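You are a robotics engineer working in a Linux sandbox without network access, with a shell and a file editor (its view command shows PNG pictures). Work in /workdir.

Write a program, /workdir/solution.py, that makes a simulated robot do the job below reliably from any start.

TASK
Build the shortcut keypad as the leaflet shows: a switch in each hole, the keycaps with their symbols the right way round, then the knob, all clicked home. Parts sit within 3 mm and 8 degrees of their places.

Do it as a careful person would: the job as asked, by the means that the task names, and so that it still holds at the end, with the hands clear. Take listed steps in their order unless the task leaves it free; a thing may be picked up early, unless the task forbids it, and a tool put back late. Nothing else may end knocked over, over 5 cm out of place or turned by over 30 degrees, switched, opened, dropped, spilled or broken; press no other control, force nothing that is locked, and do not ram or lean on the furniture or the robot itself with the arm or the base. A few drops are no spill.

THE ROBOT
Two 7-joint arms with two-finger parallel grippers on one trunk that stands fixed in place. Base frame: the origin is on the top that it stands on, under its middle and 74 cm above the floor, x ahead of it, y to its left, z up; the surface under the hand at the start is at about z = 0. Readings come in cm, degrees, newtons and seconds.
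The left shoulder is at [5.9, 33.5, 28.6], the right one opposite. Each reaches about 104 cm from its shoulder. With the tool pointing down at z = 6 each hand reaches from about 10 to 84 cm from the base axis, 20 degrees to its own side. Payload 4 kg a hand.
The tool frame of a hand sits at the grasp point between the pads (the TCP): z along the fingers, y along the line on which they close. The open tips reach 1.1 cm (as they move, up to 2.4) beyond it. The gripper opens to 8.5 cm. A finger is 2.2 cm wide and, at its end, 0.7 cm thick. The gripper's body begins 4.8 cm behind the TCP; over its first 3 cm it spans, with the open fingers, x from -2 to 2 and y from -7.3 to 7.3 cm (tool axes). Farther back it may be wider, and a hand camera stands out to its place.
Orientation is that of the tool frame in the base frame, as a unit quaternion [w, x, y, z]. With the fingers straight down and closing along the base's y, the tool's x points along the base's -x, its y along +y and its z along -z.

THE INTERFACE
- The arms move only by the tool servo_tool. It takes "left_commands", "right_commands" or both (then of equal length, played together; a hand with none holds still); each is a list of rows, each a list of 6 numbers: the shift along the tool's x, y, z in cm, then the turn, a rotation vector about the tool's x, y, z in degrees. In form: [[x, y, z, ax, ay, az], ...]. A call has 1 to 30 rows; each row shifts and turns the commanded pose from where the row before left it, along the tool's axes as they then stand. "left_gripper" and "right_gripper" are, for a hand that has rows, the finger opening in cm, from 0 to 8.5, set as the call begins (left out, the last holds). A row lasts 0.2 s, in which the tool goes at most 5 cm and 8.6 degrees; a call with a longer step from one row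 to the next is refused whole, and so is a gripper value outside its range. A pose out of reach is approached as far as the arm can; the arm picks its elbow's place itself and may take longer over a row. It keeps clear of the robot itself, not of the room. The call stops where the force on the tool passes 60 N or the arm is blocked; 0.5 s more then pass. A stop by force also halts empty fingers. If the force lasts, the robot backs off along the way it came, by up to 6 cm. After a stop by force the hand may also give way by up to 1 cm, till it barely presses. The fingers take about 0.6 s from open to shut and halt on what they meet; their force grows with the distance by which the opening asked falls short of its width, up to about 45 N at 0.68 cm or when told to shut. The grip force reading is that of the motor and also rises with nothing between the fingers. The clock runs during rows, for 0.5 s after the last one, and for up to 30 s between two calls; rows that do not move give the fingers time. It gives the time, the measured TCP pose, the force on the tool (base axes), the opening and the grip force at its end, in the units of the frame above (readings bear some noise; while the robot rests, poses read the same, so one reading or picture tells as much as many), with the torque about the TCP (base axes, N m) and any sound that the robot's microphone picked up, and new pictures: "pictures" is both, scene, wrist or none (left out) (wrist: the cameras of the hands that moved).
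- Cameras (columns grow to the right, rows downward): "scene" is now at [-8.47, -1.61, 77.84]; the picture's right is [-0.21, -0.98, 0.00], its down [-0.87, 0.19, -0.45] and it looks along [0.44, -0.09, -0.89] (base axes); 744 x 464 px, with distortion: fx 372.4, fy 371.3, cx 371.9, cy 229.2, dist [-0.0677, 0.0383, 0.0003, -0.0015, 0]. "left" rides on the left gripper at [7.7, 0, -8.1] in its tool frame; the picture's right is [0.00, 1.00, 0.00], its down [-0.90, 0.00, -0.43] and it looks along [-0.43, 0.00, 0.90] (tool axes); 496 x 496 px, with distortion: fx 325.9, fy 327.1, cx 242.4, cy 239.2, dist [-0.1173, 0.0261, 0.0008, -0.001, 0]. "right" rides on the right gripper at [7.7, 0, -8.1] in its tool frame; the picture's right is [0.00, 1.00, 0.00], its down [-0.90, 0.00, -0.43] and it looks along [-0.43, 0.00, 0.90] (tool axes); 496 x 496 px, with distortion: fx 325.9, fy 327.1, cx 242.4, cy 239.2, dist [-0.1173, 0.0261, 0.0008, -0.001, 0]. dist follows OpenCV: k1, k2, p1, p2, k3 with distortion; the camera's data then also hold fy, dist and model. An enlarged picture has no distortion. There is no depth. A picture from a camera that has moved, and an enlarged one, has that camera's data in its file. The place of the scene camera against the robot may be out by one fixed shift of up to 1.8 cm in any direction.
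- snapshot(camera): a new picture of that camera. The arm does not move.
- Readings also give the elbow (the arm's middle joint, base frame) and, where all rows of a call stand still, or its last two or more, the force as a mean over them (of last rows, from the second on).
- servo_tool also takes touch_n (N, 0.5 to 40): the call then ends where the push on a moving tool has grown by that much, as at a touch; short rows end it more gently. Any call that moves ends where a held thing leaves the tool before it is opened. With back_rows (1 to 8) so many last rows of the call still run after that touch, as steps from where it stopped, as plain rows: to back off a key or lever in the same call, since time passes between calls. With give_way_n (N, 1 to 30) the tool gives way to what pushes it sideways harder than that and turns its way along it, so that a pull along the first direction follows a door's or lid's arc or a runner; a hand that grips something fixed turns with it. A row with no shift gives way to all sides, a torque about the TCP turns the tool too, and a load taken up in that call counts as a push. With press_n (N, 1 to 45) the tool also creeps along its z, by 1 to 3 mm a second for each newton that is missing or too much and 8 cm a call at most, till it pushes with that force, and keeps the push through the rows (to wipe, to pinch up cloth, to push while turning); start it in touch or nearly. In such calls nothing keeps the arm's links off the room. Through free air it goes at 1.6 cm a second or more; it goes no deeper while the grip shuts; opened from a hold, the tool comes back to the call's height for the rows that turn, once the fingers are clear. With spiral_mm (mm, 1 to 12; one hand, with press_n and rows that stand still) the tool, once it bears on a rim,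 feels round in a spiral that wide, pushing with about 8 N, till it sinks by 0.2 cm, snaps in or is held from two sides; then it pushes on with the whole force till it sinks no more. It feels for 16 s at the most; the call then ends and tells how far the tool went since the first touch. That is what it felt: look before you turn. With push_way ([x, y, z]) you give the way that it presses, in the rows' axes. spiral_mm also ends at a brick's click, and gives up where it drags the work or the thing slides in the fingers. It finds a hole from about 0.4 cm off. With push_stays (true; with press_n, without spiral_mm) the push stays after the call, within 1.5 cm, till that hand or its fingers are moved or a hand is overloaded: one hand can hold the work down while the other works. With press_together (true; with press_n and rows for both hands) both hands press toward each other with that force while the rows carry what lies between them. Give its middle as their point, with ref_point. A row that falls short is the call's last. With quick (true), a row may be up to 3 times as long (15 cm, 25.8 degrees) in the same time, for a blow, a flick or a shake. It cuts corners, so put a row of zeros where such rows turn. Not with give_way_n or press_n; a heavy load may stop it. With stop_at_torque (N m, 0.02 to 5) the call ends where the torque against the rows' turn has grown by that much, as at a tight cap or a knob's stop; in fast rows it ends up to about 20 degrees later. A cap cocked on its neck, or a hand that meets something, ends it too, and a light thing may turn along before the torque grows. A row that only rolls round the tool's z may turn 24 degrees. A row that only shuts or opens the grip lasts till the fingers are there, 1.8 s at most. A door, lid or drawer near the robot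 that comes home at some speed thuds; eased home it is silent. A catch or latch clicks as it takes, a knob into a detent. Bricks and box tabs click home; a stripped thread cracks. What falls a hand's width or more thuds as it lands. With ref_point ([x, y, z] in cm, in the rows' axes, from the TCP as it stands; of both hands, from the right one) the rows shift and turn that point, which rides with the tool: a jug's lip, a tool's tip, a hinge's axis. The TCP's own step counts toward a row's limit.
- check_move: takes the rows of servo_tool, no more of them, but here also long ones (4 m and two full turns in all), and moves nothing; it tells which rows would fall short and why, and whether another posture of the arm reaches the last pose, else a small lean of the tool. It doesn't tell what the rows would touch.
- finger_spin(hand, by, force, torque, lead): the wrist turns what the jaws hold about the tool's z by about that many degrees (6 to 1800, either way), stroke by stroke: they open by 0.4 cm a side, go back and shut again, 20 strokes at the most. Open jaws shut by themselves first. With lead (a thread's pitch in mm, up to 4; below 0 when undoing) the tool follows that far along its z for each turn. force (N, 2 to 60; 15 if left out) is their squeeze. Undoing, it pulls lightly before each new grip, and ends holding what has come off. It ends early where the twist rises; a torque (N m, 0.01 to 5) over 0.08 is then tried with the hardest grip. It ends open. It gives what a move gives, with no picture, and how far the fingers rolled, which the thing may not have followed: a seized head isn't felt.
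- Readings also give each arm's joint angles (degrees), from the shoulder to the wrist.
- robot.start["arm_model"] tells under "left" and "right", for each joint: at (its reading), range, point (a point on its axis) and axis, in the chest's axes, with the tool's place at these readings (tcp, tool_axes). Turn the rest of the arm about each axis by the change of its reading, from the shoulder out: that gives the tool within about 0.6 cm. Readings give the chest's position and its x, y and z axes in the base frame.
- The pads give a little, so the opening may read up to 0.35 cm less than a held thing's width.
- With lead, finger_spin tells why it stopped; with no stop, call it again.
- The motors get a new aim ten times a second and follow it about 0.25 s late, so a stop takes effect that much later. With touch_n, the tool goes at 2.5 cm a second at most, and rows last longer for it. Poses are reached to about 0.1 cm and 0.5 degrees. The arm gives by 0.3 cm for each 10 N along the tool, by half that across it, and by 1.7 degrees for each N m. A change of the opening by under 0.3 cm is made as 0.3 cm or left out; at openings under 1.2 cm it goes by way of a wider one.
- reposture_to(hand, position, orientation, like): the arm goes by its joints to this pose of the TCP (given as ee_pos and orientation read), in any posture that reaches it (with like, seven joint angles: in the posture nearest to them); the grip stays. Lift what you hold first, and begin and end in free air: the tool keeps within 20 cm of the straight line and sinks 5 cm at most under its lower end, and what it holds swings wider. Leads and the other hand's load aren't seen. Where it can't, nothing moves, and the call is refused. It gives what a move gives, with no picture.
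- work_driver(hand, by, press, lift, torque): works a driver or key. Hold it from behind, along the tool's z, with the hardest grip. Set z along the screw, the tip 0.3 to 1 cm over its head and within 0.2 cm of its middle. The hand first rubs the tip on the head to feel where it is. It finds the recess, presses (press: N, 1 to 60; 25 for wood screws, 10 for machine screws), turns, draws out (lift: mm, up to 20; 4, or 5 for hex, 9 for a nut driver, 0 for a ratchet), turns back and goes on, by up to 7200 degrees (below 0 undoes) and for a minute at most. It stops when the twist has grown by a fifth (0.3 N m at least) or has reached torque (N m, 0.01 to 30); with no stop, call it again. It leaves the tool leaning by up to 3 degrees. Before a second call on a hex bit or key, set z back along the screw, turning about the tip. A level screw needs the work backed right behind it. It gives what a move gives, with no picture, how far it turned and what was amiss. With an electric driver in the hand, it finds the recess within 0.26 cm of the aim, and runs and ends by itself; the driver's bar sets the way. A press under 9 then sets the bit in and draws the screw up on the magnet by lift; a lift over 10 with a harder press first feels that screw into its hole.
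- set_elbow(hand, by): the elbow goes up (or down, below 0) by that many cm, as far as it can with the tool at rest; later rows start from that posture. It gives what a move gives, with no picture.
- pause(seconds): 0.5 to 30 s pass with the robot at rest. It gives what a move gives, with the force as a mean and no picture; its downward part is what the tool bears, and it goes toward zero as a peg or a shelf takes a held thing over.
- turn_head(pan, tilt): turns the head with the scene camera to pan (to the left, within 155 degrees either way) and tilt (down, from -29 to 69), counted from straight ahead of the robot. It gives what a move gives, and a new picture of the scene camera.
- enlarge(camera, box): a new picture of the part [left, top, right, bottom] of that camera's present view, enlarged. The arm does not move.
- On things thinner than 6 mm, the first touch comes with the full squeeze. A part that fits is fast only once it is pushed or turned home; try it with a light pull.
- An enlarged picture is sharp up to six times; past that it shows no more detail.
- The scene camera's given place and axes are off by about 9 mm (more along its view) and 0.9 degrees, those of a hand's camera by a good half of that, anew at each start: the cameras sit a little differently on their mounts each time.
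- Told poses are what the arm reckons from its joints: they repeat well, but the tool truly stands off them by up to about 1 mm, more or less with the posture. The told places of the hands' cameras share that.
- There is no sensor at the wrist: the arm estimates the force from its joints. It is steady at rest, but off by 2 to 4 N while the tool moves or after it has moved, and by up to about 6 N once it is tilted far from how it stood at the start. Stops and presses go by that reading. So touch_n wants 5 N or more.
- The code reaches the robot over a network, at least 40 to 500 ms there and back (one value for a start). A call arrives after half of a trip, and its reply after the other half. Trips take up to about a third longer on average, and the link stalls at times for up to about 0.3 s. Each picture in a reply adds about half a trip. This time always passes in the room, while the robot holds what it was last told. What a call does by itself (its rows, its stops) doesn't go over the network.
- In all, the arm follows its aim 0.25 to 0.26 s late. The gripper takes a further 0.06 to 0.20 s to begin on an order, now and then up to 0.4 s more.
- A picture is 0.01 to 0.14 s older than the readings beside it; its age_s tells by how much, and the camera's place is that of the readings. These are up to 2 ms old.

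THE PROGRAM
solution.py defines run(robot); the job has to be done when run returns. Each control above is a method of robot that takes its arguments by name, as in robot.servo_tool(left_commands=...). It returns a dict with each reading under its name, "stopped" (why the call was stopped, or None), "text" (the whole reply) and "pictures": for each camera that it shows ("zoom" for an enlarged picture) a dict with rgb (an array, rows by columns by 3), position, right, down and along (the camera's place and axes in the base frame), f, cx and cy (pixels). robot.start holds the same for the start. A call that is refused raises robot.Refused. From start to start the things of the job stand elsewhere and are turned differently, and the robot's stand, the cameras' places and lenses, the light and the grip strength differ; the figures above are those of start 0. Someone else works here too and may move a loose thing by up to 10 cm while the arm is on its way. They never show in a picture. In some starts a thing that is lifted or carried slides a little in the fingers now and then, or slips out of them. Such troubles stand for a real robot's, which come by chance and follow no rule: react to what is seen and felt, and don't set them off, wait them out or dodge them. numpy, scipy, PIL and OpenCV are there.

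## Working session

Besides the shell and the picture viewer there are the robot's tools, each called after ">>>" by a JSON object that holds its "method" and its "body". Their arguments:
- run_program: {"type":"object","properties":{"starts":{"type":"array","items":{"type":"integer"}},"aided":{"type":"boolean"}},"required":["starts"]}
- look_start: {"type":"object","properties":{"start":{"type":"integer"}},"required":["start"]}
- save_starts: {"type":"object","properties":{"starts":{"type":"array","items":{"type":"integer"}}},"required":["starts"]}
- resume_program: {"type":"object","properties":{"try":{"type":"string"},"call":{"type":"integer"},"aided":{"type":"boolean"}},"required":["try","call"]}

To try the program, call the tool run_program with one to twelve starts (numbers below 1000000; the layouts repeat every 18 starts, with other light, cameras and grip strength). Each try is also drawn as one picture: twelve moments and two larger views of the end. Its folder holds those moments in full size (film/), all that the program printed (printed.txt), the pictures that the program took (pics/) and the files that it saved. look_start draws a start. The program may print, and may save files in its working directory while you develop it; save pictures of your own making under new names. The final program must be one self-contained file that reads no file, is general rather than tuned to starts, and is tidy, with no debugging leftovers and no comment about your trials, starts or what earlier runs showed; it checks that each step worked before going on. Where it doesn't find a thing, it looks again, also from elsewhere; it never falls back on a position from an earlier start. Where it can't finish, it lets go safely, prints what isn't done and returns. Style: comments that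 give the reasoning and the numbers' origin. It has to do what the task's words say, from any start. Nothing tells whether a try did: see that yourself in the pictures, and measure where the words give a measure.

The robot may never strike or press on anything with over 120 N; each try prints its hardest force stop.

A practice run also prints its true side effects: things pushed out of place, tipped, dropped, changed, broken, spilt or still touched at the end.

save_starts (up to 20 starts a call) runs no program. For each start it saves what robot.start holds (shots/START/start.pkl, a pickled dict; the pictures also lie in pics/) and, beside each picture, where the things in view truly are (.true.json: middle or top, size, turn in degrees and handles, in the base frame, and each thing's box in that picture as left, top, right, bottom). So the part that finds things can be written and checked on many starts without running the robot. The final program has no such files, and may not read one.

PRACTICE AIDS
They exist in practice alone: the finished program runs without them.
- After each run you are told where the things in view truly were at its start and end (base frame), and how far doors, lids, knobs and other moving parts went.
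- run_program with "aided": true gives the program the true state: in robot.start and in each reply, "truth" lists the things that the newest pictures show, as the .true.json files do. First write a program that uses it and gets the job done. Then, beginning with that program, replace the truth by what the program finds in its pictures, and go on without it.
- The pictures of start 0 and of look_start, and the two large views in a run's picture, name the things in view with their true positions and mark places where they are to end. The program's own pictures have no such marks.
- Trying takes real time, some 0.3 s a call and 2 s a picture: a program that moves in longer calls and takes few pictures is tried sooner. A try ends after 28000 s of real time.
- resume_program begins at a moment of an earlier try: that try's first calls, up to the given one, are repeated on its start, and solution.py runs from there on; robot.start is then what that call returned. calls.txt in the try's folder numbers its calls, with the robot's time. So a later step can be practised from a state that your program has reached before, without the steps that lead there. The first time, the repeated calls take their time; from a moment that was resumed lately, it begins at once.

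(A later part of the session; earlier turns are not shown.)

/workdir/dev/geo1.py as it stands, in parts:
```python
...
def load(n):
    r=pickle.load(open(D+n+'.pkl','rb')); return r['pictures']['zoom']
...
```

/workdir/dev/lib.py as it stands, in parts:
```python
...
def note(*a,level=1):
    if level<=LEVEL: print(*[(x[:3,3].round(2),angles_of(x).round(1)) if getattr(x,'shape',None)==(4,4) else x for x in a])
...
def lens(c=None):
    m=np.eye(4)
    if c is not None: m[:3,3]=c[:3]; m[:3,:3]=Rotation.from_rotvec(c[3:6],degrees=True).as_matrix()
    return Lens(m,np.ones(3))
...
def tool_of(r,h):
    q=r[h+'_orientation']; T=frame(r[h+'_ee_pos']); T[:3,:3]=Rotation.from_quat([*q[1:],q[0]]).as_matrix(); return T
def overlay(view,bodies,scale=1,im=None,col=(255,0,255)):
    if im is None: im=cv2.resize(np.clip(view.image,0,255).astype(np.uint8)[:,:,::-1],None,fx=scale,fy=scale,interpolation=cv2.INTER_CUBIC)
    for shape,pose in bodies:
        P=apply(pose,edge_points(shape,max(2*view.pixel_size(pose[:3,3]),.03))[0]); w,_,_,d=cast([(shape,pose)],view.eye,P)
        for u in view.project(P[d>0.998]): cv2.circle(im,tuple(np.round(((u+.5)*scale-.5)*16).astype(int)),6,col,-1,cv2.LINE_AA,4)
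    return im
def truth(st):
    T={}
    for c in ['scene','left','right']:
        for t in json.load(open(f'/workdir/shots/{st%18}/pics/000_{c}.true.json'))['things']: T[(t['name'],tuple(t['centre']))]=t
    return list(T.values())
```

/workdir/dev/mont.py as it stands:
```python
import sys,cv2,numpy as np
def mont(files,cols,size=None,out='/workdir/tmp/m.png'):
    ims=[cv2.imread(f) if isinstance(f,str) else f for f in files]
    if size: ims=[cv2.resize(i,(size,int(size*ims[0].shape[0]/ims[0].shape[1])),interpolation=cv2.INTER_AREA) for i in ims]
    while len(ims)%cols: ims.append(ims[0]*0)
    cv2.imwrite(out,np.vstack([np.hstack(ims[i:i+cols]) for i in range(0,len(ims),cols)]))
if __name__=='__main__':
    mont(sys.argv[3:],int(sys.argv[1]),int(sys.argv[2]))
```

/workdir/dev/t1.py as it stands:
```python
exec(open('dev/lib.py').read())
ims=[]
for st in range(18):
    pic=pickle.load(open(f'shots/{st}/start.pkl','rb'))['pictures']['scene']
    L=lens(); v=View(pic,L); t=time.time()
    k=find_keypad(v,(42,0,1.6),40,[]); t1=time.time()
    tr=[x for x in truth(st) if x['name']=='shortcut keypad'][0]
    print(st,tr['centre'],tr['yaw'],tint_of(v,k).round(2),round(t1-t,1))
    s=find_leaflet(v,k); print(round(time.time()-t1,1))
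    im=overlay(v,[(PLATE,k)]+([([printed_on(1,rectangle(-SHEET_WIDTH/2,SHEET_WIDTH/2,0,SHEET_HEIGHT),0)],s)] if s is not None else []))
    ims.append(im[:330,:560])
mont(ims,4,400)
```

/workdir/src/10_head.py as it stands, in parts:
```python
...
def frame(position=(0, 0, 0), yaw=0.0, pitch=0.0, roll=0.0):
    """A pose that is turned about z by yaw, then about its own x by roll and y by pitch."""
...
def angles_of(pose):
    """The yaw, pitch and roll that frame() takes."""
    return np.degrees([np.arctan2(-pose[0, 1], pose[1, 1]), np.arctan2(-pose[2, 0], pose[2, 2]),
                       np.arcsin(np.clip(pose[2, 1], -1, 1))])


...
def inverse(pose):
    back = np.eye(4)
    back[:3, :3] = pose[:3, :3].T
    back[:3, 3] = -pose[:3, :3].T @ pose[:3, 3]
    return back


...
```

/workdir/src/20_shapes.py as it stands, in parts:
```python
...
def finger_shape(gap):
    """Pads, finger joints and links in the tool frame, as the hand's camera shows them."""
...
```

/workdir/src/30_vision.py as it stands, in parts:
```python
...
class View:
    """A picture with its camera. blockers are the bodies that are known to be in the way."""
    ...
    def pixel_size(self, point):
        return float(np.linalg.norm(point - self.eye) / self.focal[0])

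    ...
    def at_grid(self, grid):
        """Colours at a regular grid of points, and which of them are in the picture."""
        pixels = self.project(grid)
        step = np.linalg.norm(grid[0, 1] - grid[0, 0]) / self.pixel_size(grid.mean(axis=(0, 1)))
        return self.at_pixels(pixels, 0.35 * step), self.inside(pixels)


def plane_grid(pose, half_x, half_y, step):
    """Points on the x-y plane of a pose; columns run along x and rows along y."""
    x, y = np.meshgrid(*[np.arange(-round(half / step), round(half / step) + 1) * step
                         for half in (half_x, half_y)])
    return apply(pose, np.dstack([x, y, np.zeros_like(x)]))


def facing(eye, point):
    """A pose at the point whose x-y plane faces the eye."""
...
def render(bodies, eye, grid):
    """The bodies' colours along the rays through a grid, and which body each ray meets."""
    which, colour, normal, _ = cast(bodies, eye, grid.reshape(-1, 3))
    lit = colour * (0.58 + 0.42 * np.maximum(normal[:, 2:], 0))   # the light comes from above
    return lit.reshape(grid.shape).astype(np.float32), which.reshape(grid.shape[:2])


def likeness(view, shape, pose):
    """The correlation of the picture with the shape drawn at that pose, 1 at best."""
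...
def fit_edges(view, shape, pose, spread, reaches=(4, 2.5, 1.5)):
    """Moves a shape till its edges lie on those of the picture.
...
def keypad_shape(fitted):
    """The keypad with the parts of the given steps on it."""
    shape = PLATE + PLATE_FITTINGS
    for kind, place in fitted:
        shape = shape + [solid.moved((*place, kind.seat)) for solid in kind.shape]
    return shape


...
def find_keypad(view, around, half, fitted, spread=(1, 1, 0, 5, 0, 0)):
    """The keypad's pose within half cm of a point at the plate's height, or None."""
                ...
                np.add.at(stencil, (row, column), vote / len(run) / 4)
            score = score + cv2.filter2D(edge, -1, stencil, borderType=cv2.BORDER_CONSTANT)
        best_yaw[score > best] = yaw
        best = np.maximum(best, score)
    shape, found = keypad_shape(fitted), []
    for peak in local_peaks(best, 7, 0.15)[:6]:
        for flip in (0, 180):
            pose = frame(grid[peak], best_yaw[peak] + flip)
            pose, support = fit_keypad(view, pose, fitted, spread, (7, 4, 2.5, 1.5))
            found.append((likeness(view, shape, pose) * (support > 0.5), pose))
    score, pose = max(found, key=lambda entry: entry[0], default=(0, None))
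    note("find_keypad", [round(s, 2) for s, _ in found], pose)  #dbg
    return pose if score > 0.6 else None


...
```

View /workdir/start0/pics/000_scene.png

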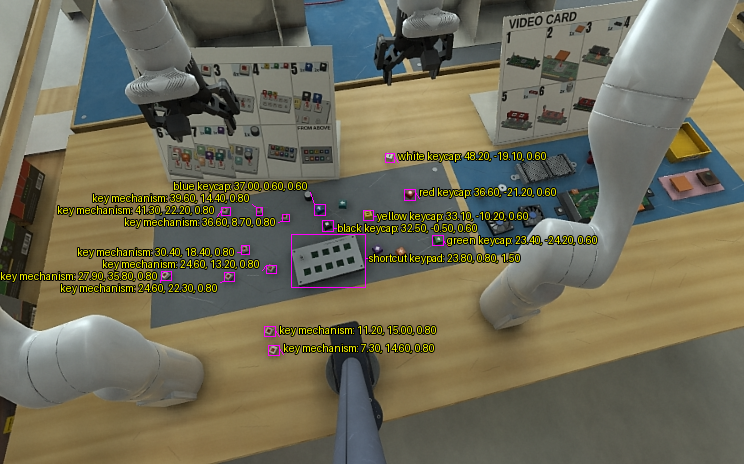

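```bash
cd /workdir && cat dev/base.py && cat solution.py | tail -60 && ls runs/003_start0 runs/003_start0/* | head -60
```

```text
import numpy as np, cv2, pickle, time
from scipy.spatial.transform import Rotation as Rot

def quat_R(q):
    return Rot.from_quat([q[1], q[2], q[3], q[0]]).as_matrix()
def R_quat(R):
    x,y,z,w=Rot.from_matrix(R).as_quat(); return [w,x,y,z]
def Rz(deg): return Rot.from_euler('z',deg,degrees=True).as_matrix()
DOWN=np.diag([-1.0,1.0,-1.0])
def down(yaw, pitch=0.0):
    return Rz(yaw)@DOWN@Rot.from_euler('y',pitch,degrees=True).as_matrix()

class Bot:
    def __init__(s,robot):
        s.r=robot; s.last=dict(robot.start); s.n=0; s.log=[]
    def upd(s,r):
        s.last.update(r); return r
    def pose(s,h):
        return np.array(s.last[h+'_ee_pos'],float), quat_R(s.last[h+'_orientation'])
    def rows(s,h,p,R,step=4.5,turn=8.0,frm=None):
        p0,R0=frm or s.pose(h)
        p=np.array(p,float)
        rv=Rot.from_matrix(R0.T@R).as_rotvec()
        n=int(max(1,np.ceil(np.linalg.norm(p-p0)/step),np.ceil(np.degrees(np.linalg.norm(rv))/turn)))
        rows=[];Rc=R0
        dR=Rot.from_rotvec(rv/n).as_matrix()
        for i in range(n):
            rows.append([*(Rc.T@(p-p0)/n),*np.degrees(rv/n)]); Rc=Rc@dR
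        return [[float(v) for v in r] for r in rows]
    def move(s,h,p,R,grip=None,step=4.5,turn=8.0,hold=0,**kw):
        rows=s.rows(h,p,R,step,turn)+[[0.0]*6]*hold
        r=None
        for i in range(0,len(rows),30):
            a={h+'_commands':rows[i:i+30]}
            if grip is not None: a[h+'_gripper']=grip
            r=s.upd(s.r.servo_tool(**a,**kw))
            if r['stopped']: print('STOP',r['stopped']); break
        return r
    def save(s,name,r):
        pickle.dump(r,open(name+'.pkl','wb'))
    def zoom(s,cam,box,name):
        r=s.r.enlarge(camera=cam,box=[int(b) for b in box])
        s.save(name,r)
        cv2.imwrite(name+'.png',r['pictures']['zoom']['rgb'][:,:,::-1])
        return r
    def snap(s,cam,name):
        r=s.r.snapshot(camera=cam)
        s.save(name,r)
        cv2.imwrite(name+'.png',r['pictures'][cam]['rgb'][:,:,::-1])
        return r
def project(pic,P):
    P=np.atleast_2d(P)-pic['position']
    x=P@pic['right']/(P@pic['along']); y=P@pic['down']/(P@pic['along'])
    d=pic.get('dist')
    if d is not None:
        k1,k2,p1,p2,k3=d; r2=x*x+y*y; k=1+k1*r2+k2*r2*r2+k3*r2**3
        x,y=x*k+2*p1*x*y+p2*(r2+2*x*x), y*k+p1*(r2+2*y*y)+2*p2*x*y
    return np.c_[pic['f']*x+pic['cx'],pic.get('fy',pic['f'])*y+pic['cy']]
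CAM_P=np.array([7.7,0,-8.1])
LOG=open('log.txt','w') if __name__!='base' else None
def log(*a):
    print(*a,file=LOG,flush=True)
def campic(b,h):
    p,R=b.pose(h); s=b.r.start; p0,R0=np.array(s[h+'_ee_pos']),quat_R(s[h+'_orientation']); c=s['pictures'][h]
    d=dict(c); D=R@R0.T
    d['position']=p+D@(c['position']-p0)
    for k in ('right','down','along'): d[k]=D@c[k]
    return d
def zoom_at(b,h,P,rad,name):
    c=campic(b,h); u=project(c,P)[0]; w=max(42,rad*c['f']/((np.array(P)-c['position'])@c['along']))
    w=min(w,247); u=np.clip(u,w,495-w)
    r=b.r.enlarge(camera=h,box=[int(u[0]-w),int(u[1]-w),int(u[0]-w)+int(2*w),int(u[1]-w)+int(2*w)])
    d=dict(b.last); d.update(r); b.save(name,d); cv2.imwrite(name+'.png',r['pictures']['zoom']['rgb'][:,:,::-1])
    return r
def aim(P,yaw,dist,pitch=0,off=0):
    R=down(yaw,pitch); a=np.radians(25.5+off)
    return np.array(P)-R@(CAM_P+dist*np.array([-np.sin(a),0,np.cos(a)])),R
def brief(r,h):
    skip=('t','chest','head','elbow','joint','left' if h=='right' else 'right')
    return ' | '.join(l for l in r['text'].split('\n') if not any(l.startswith(s+':') or s in l.split(':')[0] and s!='t' for s in skip)).replace(h+'_','')
def precise(b,h,p,R,n=3,tag=''):
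    for i in range(n):
        q,Q=b.pose(h)
        log('   err',tag,(q-p).round(3),np.degrees(Rot.from_matrix(R.T@Q).as_rotvec()).round(2))
        if i<n-1: b.move(h,p,R,hold=1)
Z=[0.0]*6
class Arm:
    def __init__(s,b,h):
        s.b=b; s.h=h; s.cmd=b.pose(h)
    def sv(s,rows,say=True,**kw):
        h=s.h
        if 'g' in kw: kw[h+'_gripper']=kw.pop('g')
        r=s.b.upd(s.b.r.servo_tool(**{h+'_commands':rows},**kw))
        if say: log(kw,r['t'],brief(r,h))
        if r['stopped'] or 'press_n' in kw: s.cmd=s.b.pose(h)
        else:
            p,R=s.cmd
            for w in rows: p=p+R@w[:3]; R=R@Rot.from_rotvec(np.radians(w[3:])).as_matrix()
            s.cmd=(p,R)
        return r
    def go(s,p,R,step=4.5,turn=8,hold=1,say=False,again=True,**kw):
        rows=s.b.rows(s.h,p,R,step,turn,frm=s.cmd)+[Z]*hold
        for i in range(0,len(rows),30): r=s.sv(rows[i:i+30],say=say,**kw)
        q,Q=s.b.pose(s.h); log('   err',(q-p).round(3),np.degrees(Rot.from_matrix(Q@R.T).as_rotvec()).round(2))
        if np.linalg.norm(q-p)>.25 and again: s.cmd=(q,Q); return s.go(p,R,step,turn,hold,say,again=False)
        return r
    def trim(s,p,R,dz=0):
        q,Q=s.b.pose(s.h); cp,cR=s.cmd
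        p=np.array(p)+[0,0,dz]
        s.sv(s.b.rows(s.h,cp+p-q,R@Q.T@cR,frm=s.cmd)+[Z],say=False)
        q,Q=s.b.pose(s.h); log('   trim',(q-p).round(3),np.degrees(Rot.from_matrix(Q@R.T).as_rotvec()).round(2))
    return r
def aim(P,yaw,dist,pitch=0,off=0):
    R=down(yaw,pitch); a=np.radians(25.5+off)
    return np.array(P)-R@(CAM_P+dist*np.array([-np.sin(a),0,np.cos(a)])),R
def brief(r,h):
    skip=('t','chest','head','elbow','joint','left' if h=='right' else 'right')
    return ' | '.join(l for l in r['text'].split('\n') if not any(l.startswith(s+':') or s in l.split(':')[0] and s!='t' for s in skip)).replace(h+'_','')
def precise(b,h,p,R,n=3,tag=''):
    for i in range(n):
        q,Q=b.pose(h)
        log('   err',tag,(q-p).round(3),np.degrees(Rot.from_matrix(R.T@Q).as_rotvec()).round(2))
        if i<n-1: b.move(h,p,R,hold=1)
Z=[0.0]*6
class Arm:
    def __init__(s,b,h):
        s.b=b; s.h=h; s.cmd=b.pose(h)
    def sv(s,rows,say=True,**kw):
        h=s.h
        if 'g' in kw: kw[h+'_gripper']=kw.pop('g')
        r=s.b.upd(s.b.r.servo_tool(**{h+'_commands':rows},**kw))
        if say: log(kw,r['t'],brief(r,h))
        if r['stopped'] or 'press_n' in kw: s.cmd=s.b.pose(h)
        else:
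            p,R=s.cmd
            for w in rows: p=p+R@w[:3]; R=R@Rot.from_rotvec(np.radians(w[3:])).as_matrix()
            s.cmd=(p,R)
        return r
    def go(s,p,R,step=4.5,turn=8,hold=1,say=False,again=True,**kw):
        rows=s.b.rows(s.h,p,R,step,turn,frm=s.cmd)+[Z]*hold
        for i in range(0,len(rows),30): r=s.sv(rows[i:i+30],say=say,**kw)
        q,Q=s.b.pose(s.h); log('   err',(q-p).round(3),np.degrees(Rot.from_matrix(Q@R.T).as_rotvec()).round(2))
        if np.linalg.norm(q-p)>.25 and again: s.cmd=(q,Q); return s.go(p,R,step,turn,hold,say,again=False)
        return r
    def trim(s,p,R,dz=0):
        q,Q=s.b.pose(s.h); cp,cR=s.cmd
        p=np.array(p)+[0,0,dz]
        s.sv(s.b.rows(s.h,cp+p-q,R@Q.T@cR,frm=s.cmd)+[Z],say=False)
        q,Q=s.b.pose(s.h); log('   trim',(q-p).round(3),np.degrees(Rot.from_matrix(Q@R.T).as_rotvec()).round(2))
def run(robot):
    b=Bot(robot); h='right'
    b.move('left',[30,50,40],down(20))
    a=Arm(b,h)
    caps=dict(white=(48.2,-19.1),red=(36.6,-21.2),green=(23.4,-24.2),orange=(23.0,-16.2),purple=(24.6,-10.7),yellow=(33.1,-10.2),teal=(37.2,-4.7),black=(32.5,-.5),blue=(37,.6))
    for n,xy in caps.items():
        P=[*xy,1.3]; p,R=aim(P,-20,14,15); a.go(p,R); zoom_at(b,h,P,2.0,'cap_'+n)
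    for xy,yaw in [((30,-6),-40),((30,-6),-130),((30,-6),-220),((15,-10),-100),((15,10),-100),((30,27),-100),((35,14),-100),((45,-10),-100),((55,-22),-100),((30,-28),-100)]:
        a.go([*xy,7],down(yaw),g=2.4); a.go([*xy,3],down(yaw))
        r=a.sv([[0,0,.1,0,0,0]]*14,touch_n=6,say=False); log('TOUCH',xy,yaw,r['right_ee_pos'][2],r['right_force'])
        a.go([*xy,7],down(yaw))
    for name,xy,yaw,w,hc in (('cap',(33.019,-10.202),.909-90,1.8,.9),('sw',(24.492,13.191),-130.95,1.56,.78)):
        for k in range(2):
            R=down(yaw,45); C=np.array([*xy,0.082+.15+.78]); R2=down(yaw,-45)
            p=C-R@[0,0,2.34-0.0]*1+R@[0,0,0.0]; p[2]=0.082+.15+.78+2.34*.707; p[:2]=np.array(xy)-(R@[1.1*-1*0,0,2.34-.8])[:2]
            a.go(p+[0,0,5],R,g=3); a.go(p,R,step=1); a.sv([Z]*4,g=0)
            zoom_at(b,h,[*xy,.8],2.5,f'{name}_tilt{k}')
            c=np.array([*xy,.082+(.62 if k==0 else hc)]); loc=R.T@(c-p)
            a.go(p+[0,0,4],R); p2=c-R2@loc; a.go(p2+[0,0,4],R2); a.go(p2+[0,0,1.2],R2)
            a.sv(b.rows(h,p2+[0,0,-.6],R2,step=.1,frm=a.cmd),touch_n=6); a.sv([Z]*4,g=3); a.go(p2+[0,0,6],R2)
            for j,y2 in enumerate((0,-60,90)):
                p,R=aim(c,yaw+y2,15); a.go(p,R,g=6); zoom_at(b,h,c,3,f'{name}_tipped{k}_{j}')
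runs/003_start0/calls.txt
runs/003_start0/film.png
runs/003_start0/leafA.pkl
runs/003_start0/leafA.png
runs/003_start0/leafB.pkl
runs/003_start0/leafB.png
runs/003_start0/printed.txt
runs/003_start0/scene.pkl
runs/003_start0/scene.png
runs/003_start0/solution.py

runs/003_start0:
calls.txt
film
film.png
leafA.pkl
leafA.png
leafB.pkl
leafB.png
pics
printed.txt
scene.pkl
scene.png
solution.py

runs/003_start0/film:
00_0s.png
01_0s.png
02_6s.png
03_6s.png
04_6s.png
05_6s.png
06_12s.png
07_12s.png
08_12s.png
09_12s.png
10_12s.png
11_12s.png

runs/003_start0/pics:
000_left.json
000_left.png
000_right.json
000_right.png
000_scene.json
000_scene.png
006_scene.json
006_scene.png
007_zoom.json
007_zoom.png
008_zoom.json
008_zoom.png
```

```bash
cd /workdir && cat > dev/t1a.py <<'E'
exec(open('dev/lib.py').read())
pic=pickle.load(open(f'shots/0/start.pkl','rb'))['pictures']['scene']
v=View(pic,lens())
k=frame((21.18,1.49,1.6),93.6)
im=overlay(v,[(keypad_shape([]),k)],6)
im=im[220*6:300*6,280*6:380*6]
shape=keypad_shape([])
grid=plane_grid(facing(v.eye,k[:3,3]),9,9,0.03)
d,w=render([(shape,k)],v.eye,grid); s,_=v.at_grid(grid)
mont([im,(d[:,:,::-1]*200).astype(np.uint8),np.clip(s[:,:,::-1],0,255).astype(np.uint8)],3,500)
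E
python dev/t1a.py
```

```text
(no output)
```

View /workdir/tmp/m.png

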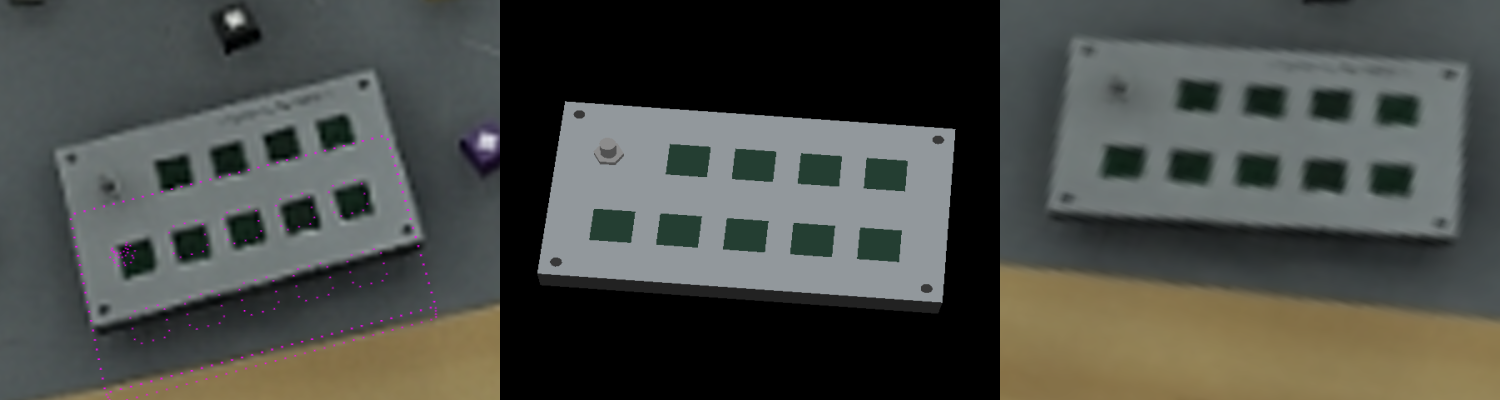

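```bash
cd /workdir && cat > dev/t1a.py <<'E'
exec(open('dev/lib.py').read())
pic=pickle.load(open(f'shots/0/start.pkl','rb'))['pictures']['scene']
v=View(pic,lens())
_f=fit_keypad
def fit_keypad(*a):
    r=_f(*a); note(a[1],*r); return r
find_keypad(v,(42,0,1.6),40,[])
fit_keypad(v,frame((24.3,0.8,1.6),93),[],(1, 1, 0, 5, 0, 0),(7, 4, 2.5, 1.5))
E
python dev/t1a.py
```

```text
(array([24.4,  1.6,  1.6]), array([93.,  0.,  0.])) (array([24.46,  1.47,  1.6 ]), array([93.8,  0. , -0. ])) 0.4411764705882353
(array([24.4,  1.6,  1.6]), array([-87.,   0.,   0.])) (array([24.46,  1.47,  1.6 ]), array([-86.2,  -0. ,   0. ])) 0.4411764705882353
(array([21.2,  1.4,  1.6]), array([93.,  0.,  0.])) (array([21.18,  1.49,  1.6 ]), array([93.6, -0. , -0. ])) 0.5339805825242718
(array([21.2,  1.4,  1.6]), array([-87.,   0.,   0.])) (array([21.18,  1.49,  1.6 ]), array([-86.4,   0. ,   0. ])) 0.5339805825242718
(array([22.6,  1.6,  1.6]), array([93.,  0.,  0.])) (array([22.63,  1.52,  1.6 ]), array([94.9, -0. , -0. ])) 0.47619047619047616
(array([22.6,  1.6,  1.6]), array([-87.,   0.,   0.])) (array([22.63,  1.52,  1.6 ]), array([-85.1,   0. ,   0. ])) 0.47619047619047616
(array([ 24.8, -37.4,   1.6]), array([0., 0., 0.])) (array([ 26.02, -37.4 ,   1.6 ]), array([ 0.5, -0. ,  0. ])) 0.5087719298245614
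(array([ 24.8, -37.4,   1.6]), array([180.,   0.,   0.])) (array([ 26.02, -37.4 ,   1.6 ]), array([-179.5,    0. ,   -0. ])) 0.5087719298245614
(array([ 24.8, -35.6,   1.6]), array([0., 0., 0.])) (array([ 26.06, -35.58,   1.6 ]), array([-0.4, -0. ,  0. ])) 0.4166666666666667
(array([ 24.8, -35.6,   1.6]), array([180.,   0.,   0.])) (array([ 26.05, -35.59,   1.6 ]), array([179.7,   0. ,  -0. ])) 0.43333333333333335
(array([ 40.8, -40.6,   1.6]), array([90.,  0.,  0.])) (array([ 41.14, -42.37,   1.6 ]), array([90.8,  0. ,  0. ])) 0.4396551724137931
(array([ 40.8, -40.6,   1.6]), array([-90.,   0.,   0.])) (array([ 41.14, -42.37,   1.6 ]), array([-89.2,  -0. ,  -0. ])) 0.4396551724137931
find_keypad [0.0, 0.0, 0.44, 0.44, -0.0, -0.0, -0.12, -0.12, 0.0, 0.0, 0.0, 0.0] (array([21.18,  1.49,  1.6 ]), array([93.6, -0. , -0. ]))
(array([24.3,  0.8,  1.6]), array([93.,  0.,  0.])) (array([24.47,  1.46,  1.6 ]), array([93.8,  0. , -0. ])) 0.4411764705882353
```

```bash
cd /workdir && python - <<'E'
s=open('src/30_vision.py').read()
s=s.replace("""            pose, support = fit_keypad(view, pose, fitted, spread, (7, 4, 2.5, 1.5))
            found.append((likeness(view, shape, pose) * (support > 0.5), pose))""","""            pose = fit_keypad(view, pose, fitted, spread, (7, 4, 2.5, 1.5))[0]
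            found.append((likeness(view, shape, pose), pose))""")
open('src/30_vision.py','w').write(s)
E
python dev/t1.py
```

```text
find_keypad [0.85, 0.78, 0.44, 0.44, -0.27, -0.26, -0.12, -0.12, 0.06, 0.07, 0.05, 0.04] (array([24.46,  1.47,  1.6 ]), array([93.8,  0. , -0. ]))
0 [23.8, 0.8, 1.5] 93.0 [0.99 1.02 0.99] 7.0
leaflet [ 49.6  16.4 258.5  29.9] [0.47, 0.47, 0.47, 0.37, 0.47, 0.27, 0.3, 0.3]
3.0
find_keypad [0.62, 0.67, 0.42, 0.41, 0.16, 0.14, 0.6, 0.65, 0.01, 0.03, -0.02, 0.0] (array([47.3 , -6.16,  1.6 ]), array([-2.5, -0. , -0. ]))
1 [43.5, -5.2, 1.5] -3.0 [1.01 1.   0.99] 6.8
leaflet [54.1 17.8  1.1 30. ] [0.71, 0.71, 0.34, 0.44, 0.37, 0.28, 0.28, 0.28]
3.0
find_keypad [0.9, 0.84, 0.07, 0.03, 0.9, 0.84, -0.0, 0.01, -0.06, 0.01, -0.04, -0.11] (array([50.07, -7.6 ,  1.6 ]), array([ 5.5, -0. , -0. ]))
2 [50.1, -8.1, 1.5] 6.0 [1.11 1.   0.89] 5.7
leaflet [38.  11.9  5.2 27.7] [0.43, 0.36, 0.43, 0.27, 0.3, 0.27, 0.26, 0.28]
2.9
find_keypad [0.87, 0.83, 0.22, 0.18, 0.9, 0.84, 0.01, -0.08, 0.87, 0.83, 0.1, 0.1] (array([ 44.56, -10.45,   1.6 ]), array([65.4, -0. , -0. ]))
3 [41.6, -10.8, 1.5] 66.0 [1.06 0.99 0.95] 4.9
leaflet [59.6 21.5  2.4 29.6] [0.53, 0.53, 0.42, 0.31, 0.31, 0.31, 0.31, 0.31]
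3.0
find_keypad [0.96, 0.88, 0.1, 0.09, 0.14, 0.19, 0.11, 0.09, 0.01, 0.08, -0.05, -0.04] (array([29.96, -9.44,  1.6 ]), array([25.5, -0. , -0. ]))
4 [29.3, -8.8, 1.5] 25.0 [1.01 1.   0.98] 6.0
leaflet [28.1 11.6  4.2 28.9] [0.4, 0.4, 0.4, 0.29, 0.29, 0.25, 0.28, 0.33]
2.8
find_keypad [0.54, 0.51, 0.11, 0.08, -0.38, -0.38, 0.06, 0.0, 0.03, 0.04, 0.53, 0.52] (array([43.57, -0.61,  1.6 ]), array([14.9, -0. ,  0. ]))Traceback (most recent call last):
  File "/workdir/dev/t1.py", line 8, in <module>
    print(st,tr['centre'],tr['yaw'],tint_of(v,k).round(2),round(t1-t,1))
                                    ~~~~~~~^^^^^
  File "/workdir/src/30_vision.py", line 236, in tint_of
    tint = np.median(view.at_pixels(view.project(apply(keypad, rim)))[0], axis=0) / PLATE_GREY
                                                 ~~~~~^^^^^^^^^^^^^
  File "/workdir/src/10_head.py", line 66, in apply
    return np.asarray(points, float) @ pose[:3, :3].T + pose[:3, 3]
                                       ~~~~^^^^^^^^
TypeError: 'NoneType' object is not subscriptable
```

View /workdir/tmp/m.png

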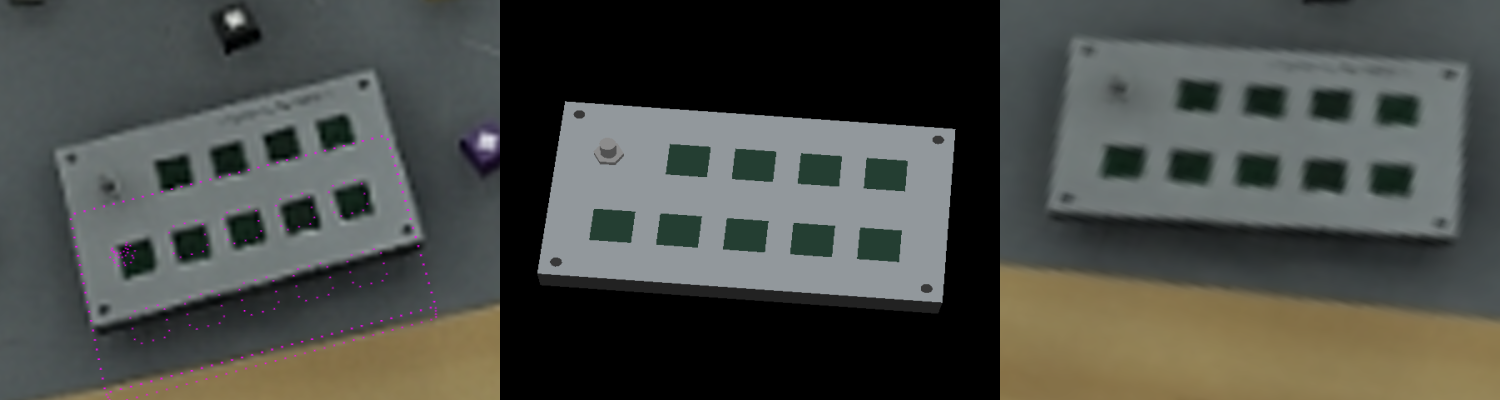

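```bash
cd /workdir && ls runs/006_start0/*.pkl runs/007_start0/*.pkl | xargs -n1 basename | tr '\n' ' '; cat > dev/t2.py <<'E'
exec(open('dev/lib.py').read())
L=lens([.234,.283,-.217,.231,.301,-.081])
ims=[]
for n,kind in (('sw',SWITCH),('cap',CAPS[2]),('knob',KNOB)):
    r=pickle.load(open(f'runs/007_start0/{n}_held.pkl','rb')); T=tool_of(r,'right'); gap=r['right_finger_gap']
    F=[(finger_shape(gap),T)]
    v=View(r['pictures']['zoom'],L,F)
    g=T@frame((0,0,2.34+kind.grip),0,180)
    for yaw in (0,90) if n=='cap' else (0,):
        t=time.time()
        p,s=fit_edges(v,kind.shape,g@frame(yaw=yaw),(.3,.3,.3,2,5,5),(20,10,5,2.5))
        note(n,gap,v.size,round(v.pixel_size(g[:3,3]),4),(inverse(T)@p)[:3,3].round(3),angles_of(frame(pitch=180)@inverse(T)@p).round(2),round(s,2),round(likeness(v,kind.shape,p),2),round(time.time()-t,2))
        if yaw==0: ims.append(overlay(v,[(kind.shape,p)]+F))
r=pickle.load(open('runs/006_start0/sw_full.pkl','rb')) if os.path.exists('runs/006_start0/sw_full.pkl') else None
for f in sorted(glob.glob('runs/006_start0/*full*.pkl'))[:3]:
    r=pickle.load(open(f,'rb')); print(f,[k for k in r if 'gap' in k])
mont(ims,3,500)
E
python dev/t2.py
```

```text
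cap_after.pkl cap_full.pkl cap_held.pkl cap_in.pkl cap_over.pkl knob_after.pkl knob_full.pkl knob_held.pkl knob_in.pkl knob_over.pkl sw_after.pkl sw_full.pkl sw_held.pkl sw_in.pkl sw_over.pkl cap_after.pkl cap_held.pkl cap_in.pkl cap_over.pkl knob_after.pkl knob_held.pkl knob_in.pkl knob_over.pkl sw_after.pkl sw_held.pkl sw_in.pkl sw_over.pkl sw 1.44 [496 496] 0.0099 [-0.041 -0.086  3.029] [-0.16 -0.51 -0.  ] 0.75 0.81 0.06
cap 1.79 [496 496] 0.0096 [0.032 0.003 2.492] [0.17 0.46 0.34] 0.75 0.89 0.04
cap 1.79 [496 496] 0.0096 [2.300e-02 1.000e-03 2.502e+00] [ 9.017e+01 -2.600e-01  4.000e-02] 0.6 0.81 0.04
knob 1.92 [496 496] 0.0098 [-0.014 -0.031  3.045] [ 0.23  3.69 -0.34] 0.52 0.9 0.06
runs/006_start0/cap_full.pkl []
runs/006_start0/knob_full.pkl []
runs/006_start0/sw_full.pkl []
```

View /workdir/tmp/m.png

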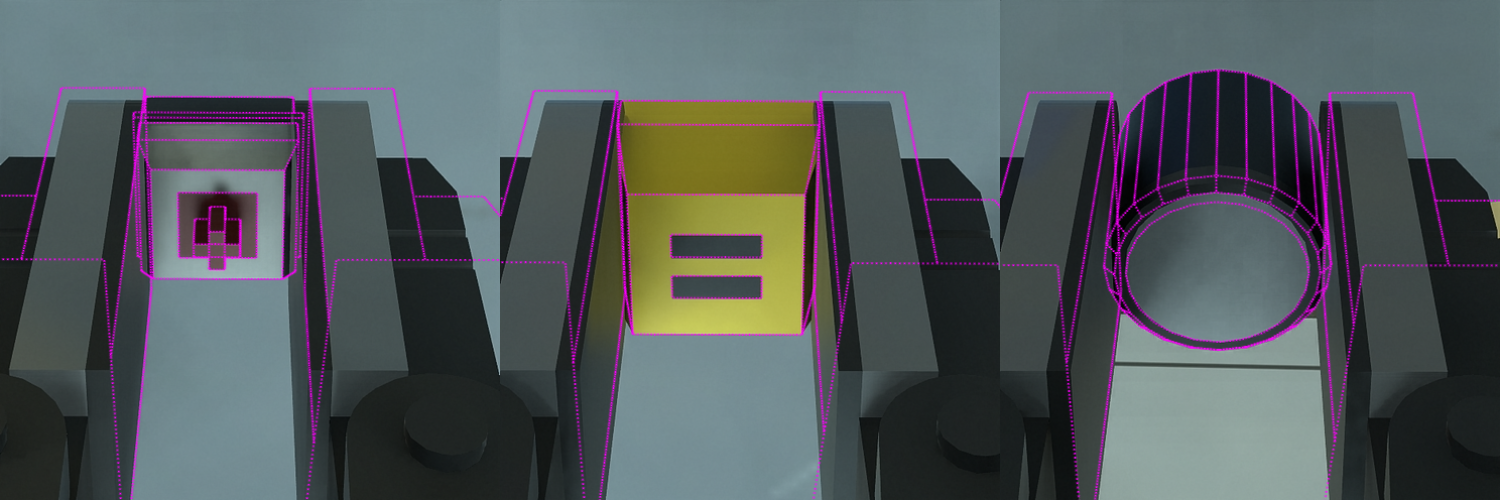

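```bash
cd /workdir && cat > dev/t3.py <<'E'
exec(open('dev/lib.py').read())
r=pickle.load(open('runs/007_start0/sw_held.pkl','rb'))
for k,v in r.items():
    if k not in('pictures','arm_model','text','truth'): print(k,v)
print({k:v for k,v in r['pictures']['zoom'].items() if k!='rgb'})
s=pickle.load(open('shots/0/start.pkl','rb'))
print(s['arm_model'])
for st in range(18):
    T=truth(st); k=[x for x in T if x['name']=='shortcut keypad'][0]
    d=[np.hypot(*(np.array(x['centre'])-k['centre'])[:2]) for x in T if x is not k]
    s=pickle.load(open(f'shots/{st}/start.pkl','rb'))
    print(st,k['centre'][:2],k['yaw'],len(d),round(max(d)),round(min(d),1),s['left_ee_pos'],s['right_ee_pos'],s['left_joint angles'][6],s['right_joint angles'][6])
E
python dev/t3.py
```

```text
stopped None
t 12.2
left_ee_pos [29.99, 49.98, 39.92]
left_orientation [-0.002, -0.172, 0.985, -0.001]
left_force [-0.7, -0.1, 0.6]
left_wrist_torque [0.15, -0.2, 0.0]
left_finger_gap 8.51
left_grip_force 0.0
left_joint angles [51.0, -16.2, 66.6, 93.6, 14.8, 93.0, 175.7]
left_elbow [-0.32, 42.3, 69.1]
right_ee_pos [24.44, 13.16, 7.09]
right_orientation [-0.002, 0.349, 0.937, -0.002]
right_force [-0.7, 1.2, -1.3]
right_wrist_torque [-0.05, -0.06, -0.15]
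right_finger_gap 1.44
right_grip_force 44.9
right_joint angles [47.2, 46.7, -34.7, 93.1, 32.0, 50.7, 44.8]
right_elbow [27.11, -11.21, 57.71]
chest position [0.0, -0.01, 28.56]
chest axes [[1.0, 0.0, 0.0], [0.0, 1.0, 0.0], [0.0, 0.0, 1.0]]
head pan, tilt [-12.0, 63.1]
left joints allow a turn about the tool's z of [40.0, -360.0]
right joints allow a turn about the tool's z of [290.0, -150.0]
left_mean force [-0.68, -0.06, 0.62]
right_mean force [-0.01, 1.19, 0.94]
4.26 times; it has an f, cx and cy of its own 
{'position': array([18.57, 18.18, 15.29]), 'right': array([ 0.6534,  0.757 , -0.0056]), 'down': array([ 0.6862, -0.5891,  0.4269]), 'along': array([ 0.3199, -0.2828, -0.9043]), 'f': 1388.6, 'cx': 249.3, 'cy': -49.6, 'age_s': 0.106}
{'left': {'at': [-8.59, 20.03, -42.5, 97.2, 14.42, 68.35, 142.44], 'range': [[-175.0, 175.0], [-126.0, 126.0], [-175.0, 175.0], [2.0, 145.0], [-175.0, 175.0], [-117.0, 117.0], [-175.0, 175.0]], 'point': [[6.0, 33.0, -12.83], [5.92, 33.53, 0.0], [12.95, 35.24, 19.77], [19.74, 35.79, 39.68], [34.78, 23.45, 32.15], [42.58, 17.44, 28.25], [42.57, 17.42, 11.5]], 'axis': [[0.0, 0.0, -1.0], [-0.1493, 0.9888, 0.0], [0.3387, 0.0511, 0.9395], [0.5175, 0.8238, -0.2314], [0.7371, -0.5666, -0.3683], [0.6094, 0.7928, 0.0001], [0.0005, -0.0003, -1.0]], 'slides': [False, False, False, False, False, False, False], 'tcp': [42.58, 17.42, -2.7], 'tool_axes': [[-1.0, -0.0002, -0.0005], [-0.0002, 1.0, -0.0003], [0.0005, -0.0003, -1.0]]}, 'right': {'at': [-23.29, 34.0, -60.17, 89.37, 30.3, 74.33, 139.04], 'range': [[-175.0, 175.0], [-126.0, 126.0], [-175.0, 175.0], [2.0, 145.0], [-175.0, 175.0], [-117.0, 117.0], [-175.0, 175.0]], 'point': [[6.0, -33.0, -12.83], [5.79, -33.49, 0.0], [16.34, -38.73, 17.44], [26.85, -42.91, 35.2], [41.72, -29.28, 29.9], [49.41, -22.58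, 27.05], [49.42, -22.57, 10.3]], 'axis': [[0.0, 0.0, 1.0], [0.3954, 0.9185, 0.0], [-0.5136, 0.2211, -0.829], [-0.4639, 0.7413, 0.4851], [-0.7274, -0.6312, 0.269], [-0.6556, 0.7551, -0.001], [-0.0015, 0.0001, 1.0]], 'slides': [False, False, False, False, False, False, False], 'tcp': [49.45, -22.57, -3.9], 'tool_axes': [[-1.0, -0.0001, -0.0015], [-0.0001, 1.0, -0.0001], [0.0015, -0.0001, -1.0]]}}
0 [23.8, 0.8] 93.0 15 35 8.8 [42.58, 17.43, 25.88] [49.45, -22.55, 24.67] 142.4 139.0
1 [43.5, -5.2] -3.0 15 34 9.1 [44.97, 9.67, 28.13] [48.33, -24.94, 33.48] 140.5 143.8
2 [50.1, -8.1] 6.0 15 30 10.0 [42.27, 18.02, 34.79] [49.01, -23.48, 28.9] 148.1 141.2
3 [41.6, -10.8] 66.0 15 39 10.8 [44.39, 11.9, 29.26] [47.59, -26.19, 29.71] 139.9 140.7
4 [29.3, -8.8] 25.0 15 32 11.6 [36.89, 7.65, 32.78] [45.69, -29.49, 24.95] 136.2 130.8
5 [41.5, -1.3] 15.0 15 37 10.2 [41.91, 18.95, 32.63] [47.1, -27.24, 29.32] 142.3 135.6
6 [48.0, -5.5] 0.0 15 32 10.1 [43.4, 15.05, 25.2] [49.37, -22.67, 25.91] 137.1 141.0
7 [34.2, -17.3] -97.0 15 37 12.0 [54.17, 4.03, 32.23] [43.61, -39.53, 25.35] 141.2 -134.9
8 [18.4, -5.8] 73.0 15 38 13.7 [45.59, 6.47, 27.54] [43.53, -32.42, 29.8] 137.8 136.4
9 [21.6, -4.3] -47.0 15 34 12.6 [43.34, 15.37, 33.32] [46.97, -27.4, 30.76] 144.6 137.7
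10 [47.5, -12.5] 75.0 15 28 10.2 [43.82, 14.0, 31.91] [49.21, -23.18, 28.23] 146.2 140.4
11 [20.1, 0.2] 178.0 15 35 10.5 [50.35, 20.39, 24.39] [49.19, -23.1, 25.49] 140.3 142.2
12 [44.1, -6.8] -87.0 15 30 9.9 [44.33, 12.25, 25.59] [46.31, -28.57, 30.49] 138.6 137.3
13 [48.2, -16.2] 84.0 15 36 8.7 [44.33, 12.3, 25.47] [47.59, -26.1, 27.17] 138.6 149.3
14 [45.2, -5.6] 92.0 15 32 9.8 [42.93, 16.34, 31.17] [40.53, -21.73, 27.51] 144.3 137.8
15 [50.0, -5.0] 77.0 15 33 11.9 [41.5, 19.66, 34.68] [40.51, -21.77, 28.65] 143.4 138.8
16 [43.4, -10.7] 58.0 15 36 10.3 [43.12, 15.89, 33.56] [47.72, -25.87, 24.83] 145.4 148.2
17 [46.0, -4.6] -6.0 15 35 11.2 [44.03, 13.2, 34.29] [48.3, -24.99, 29.04] 141.8 140.1
```

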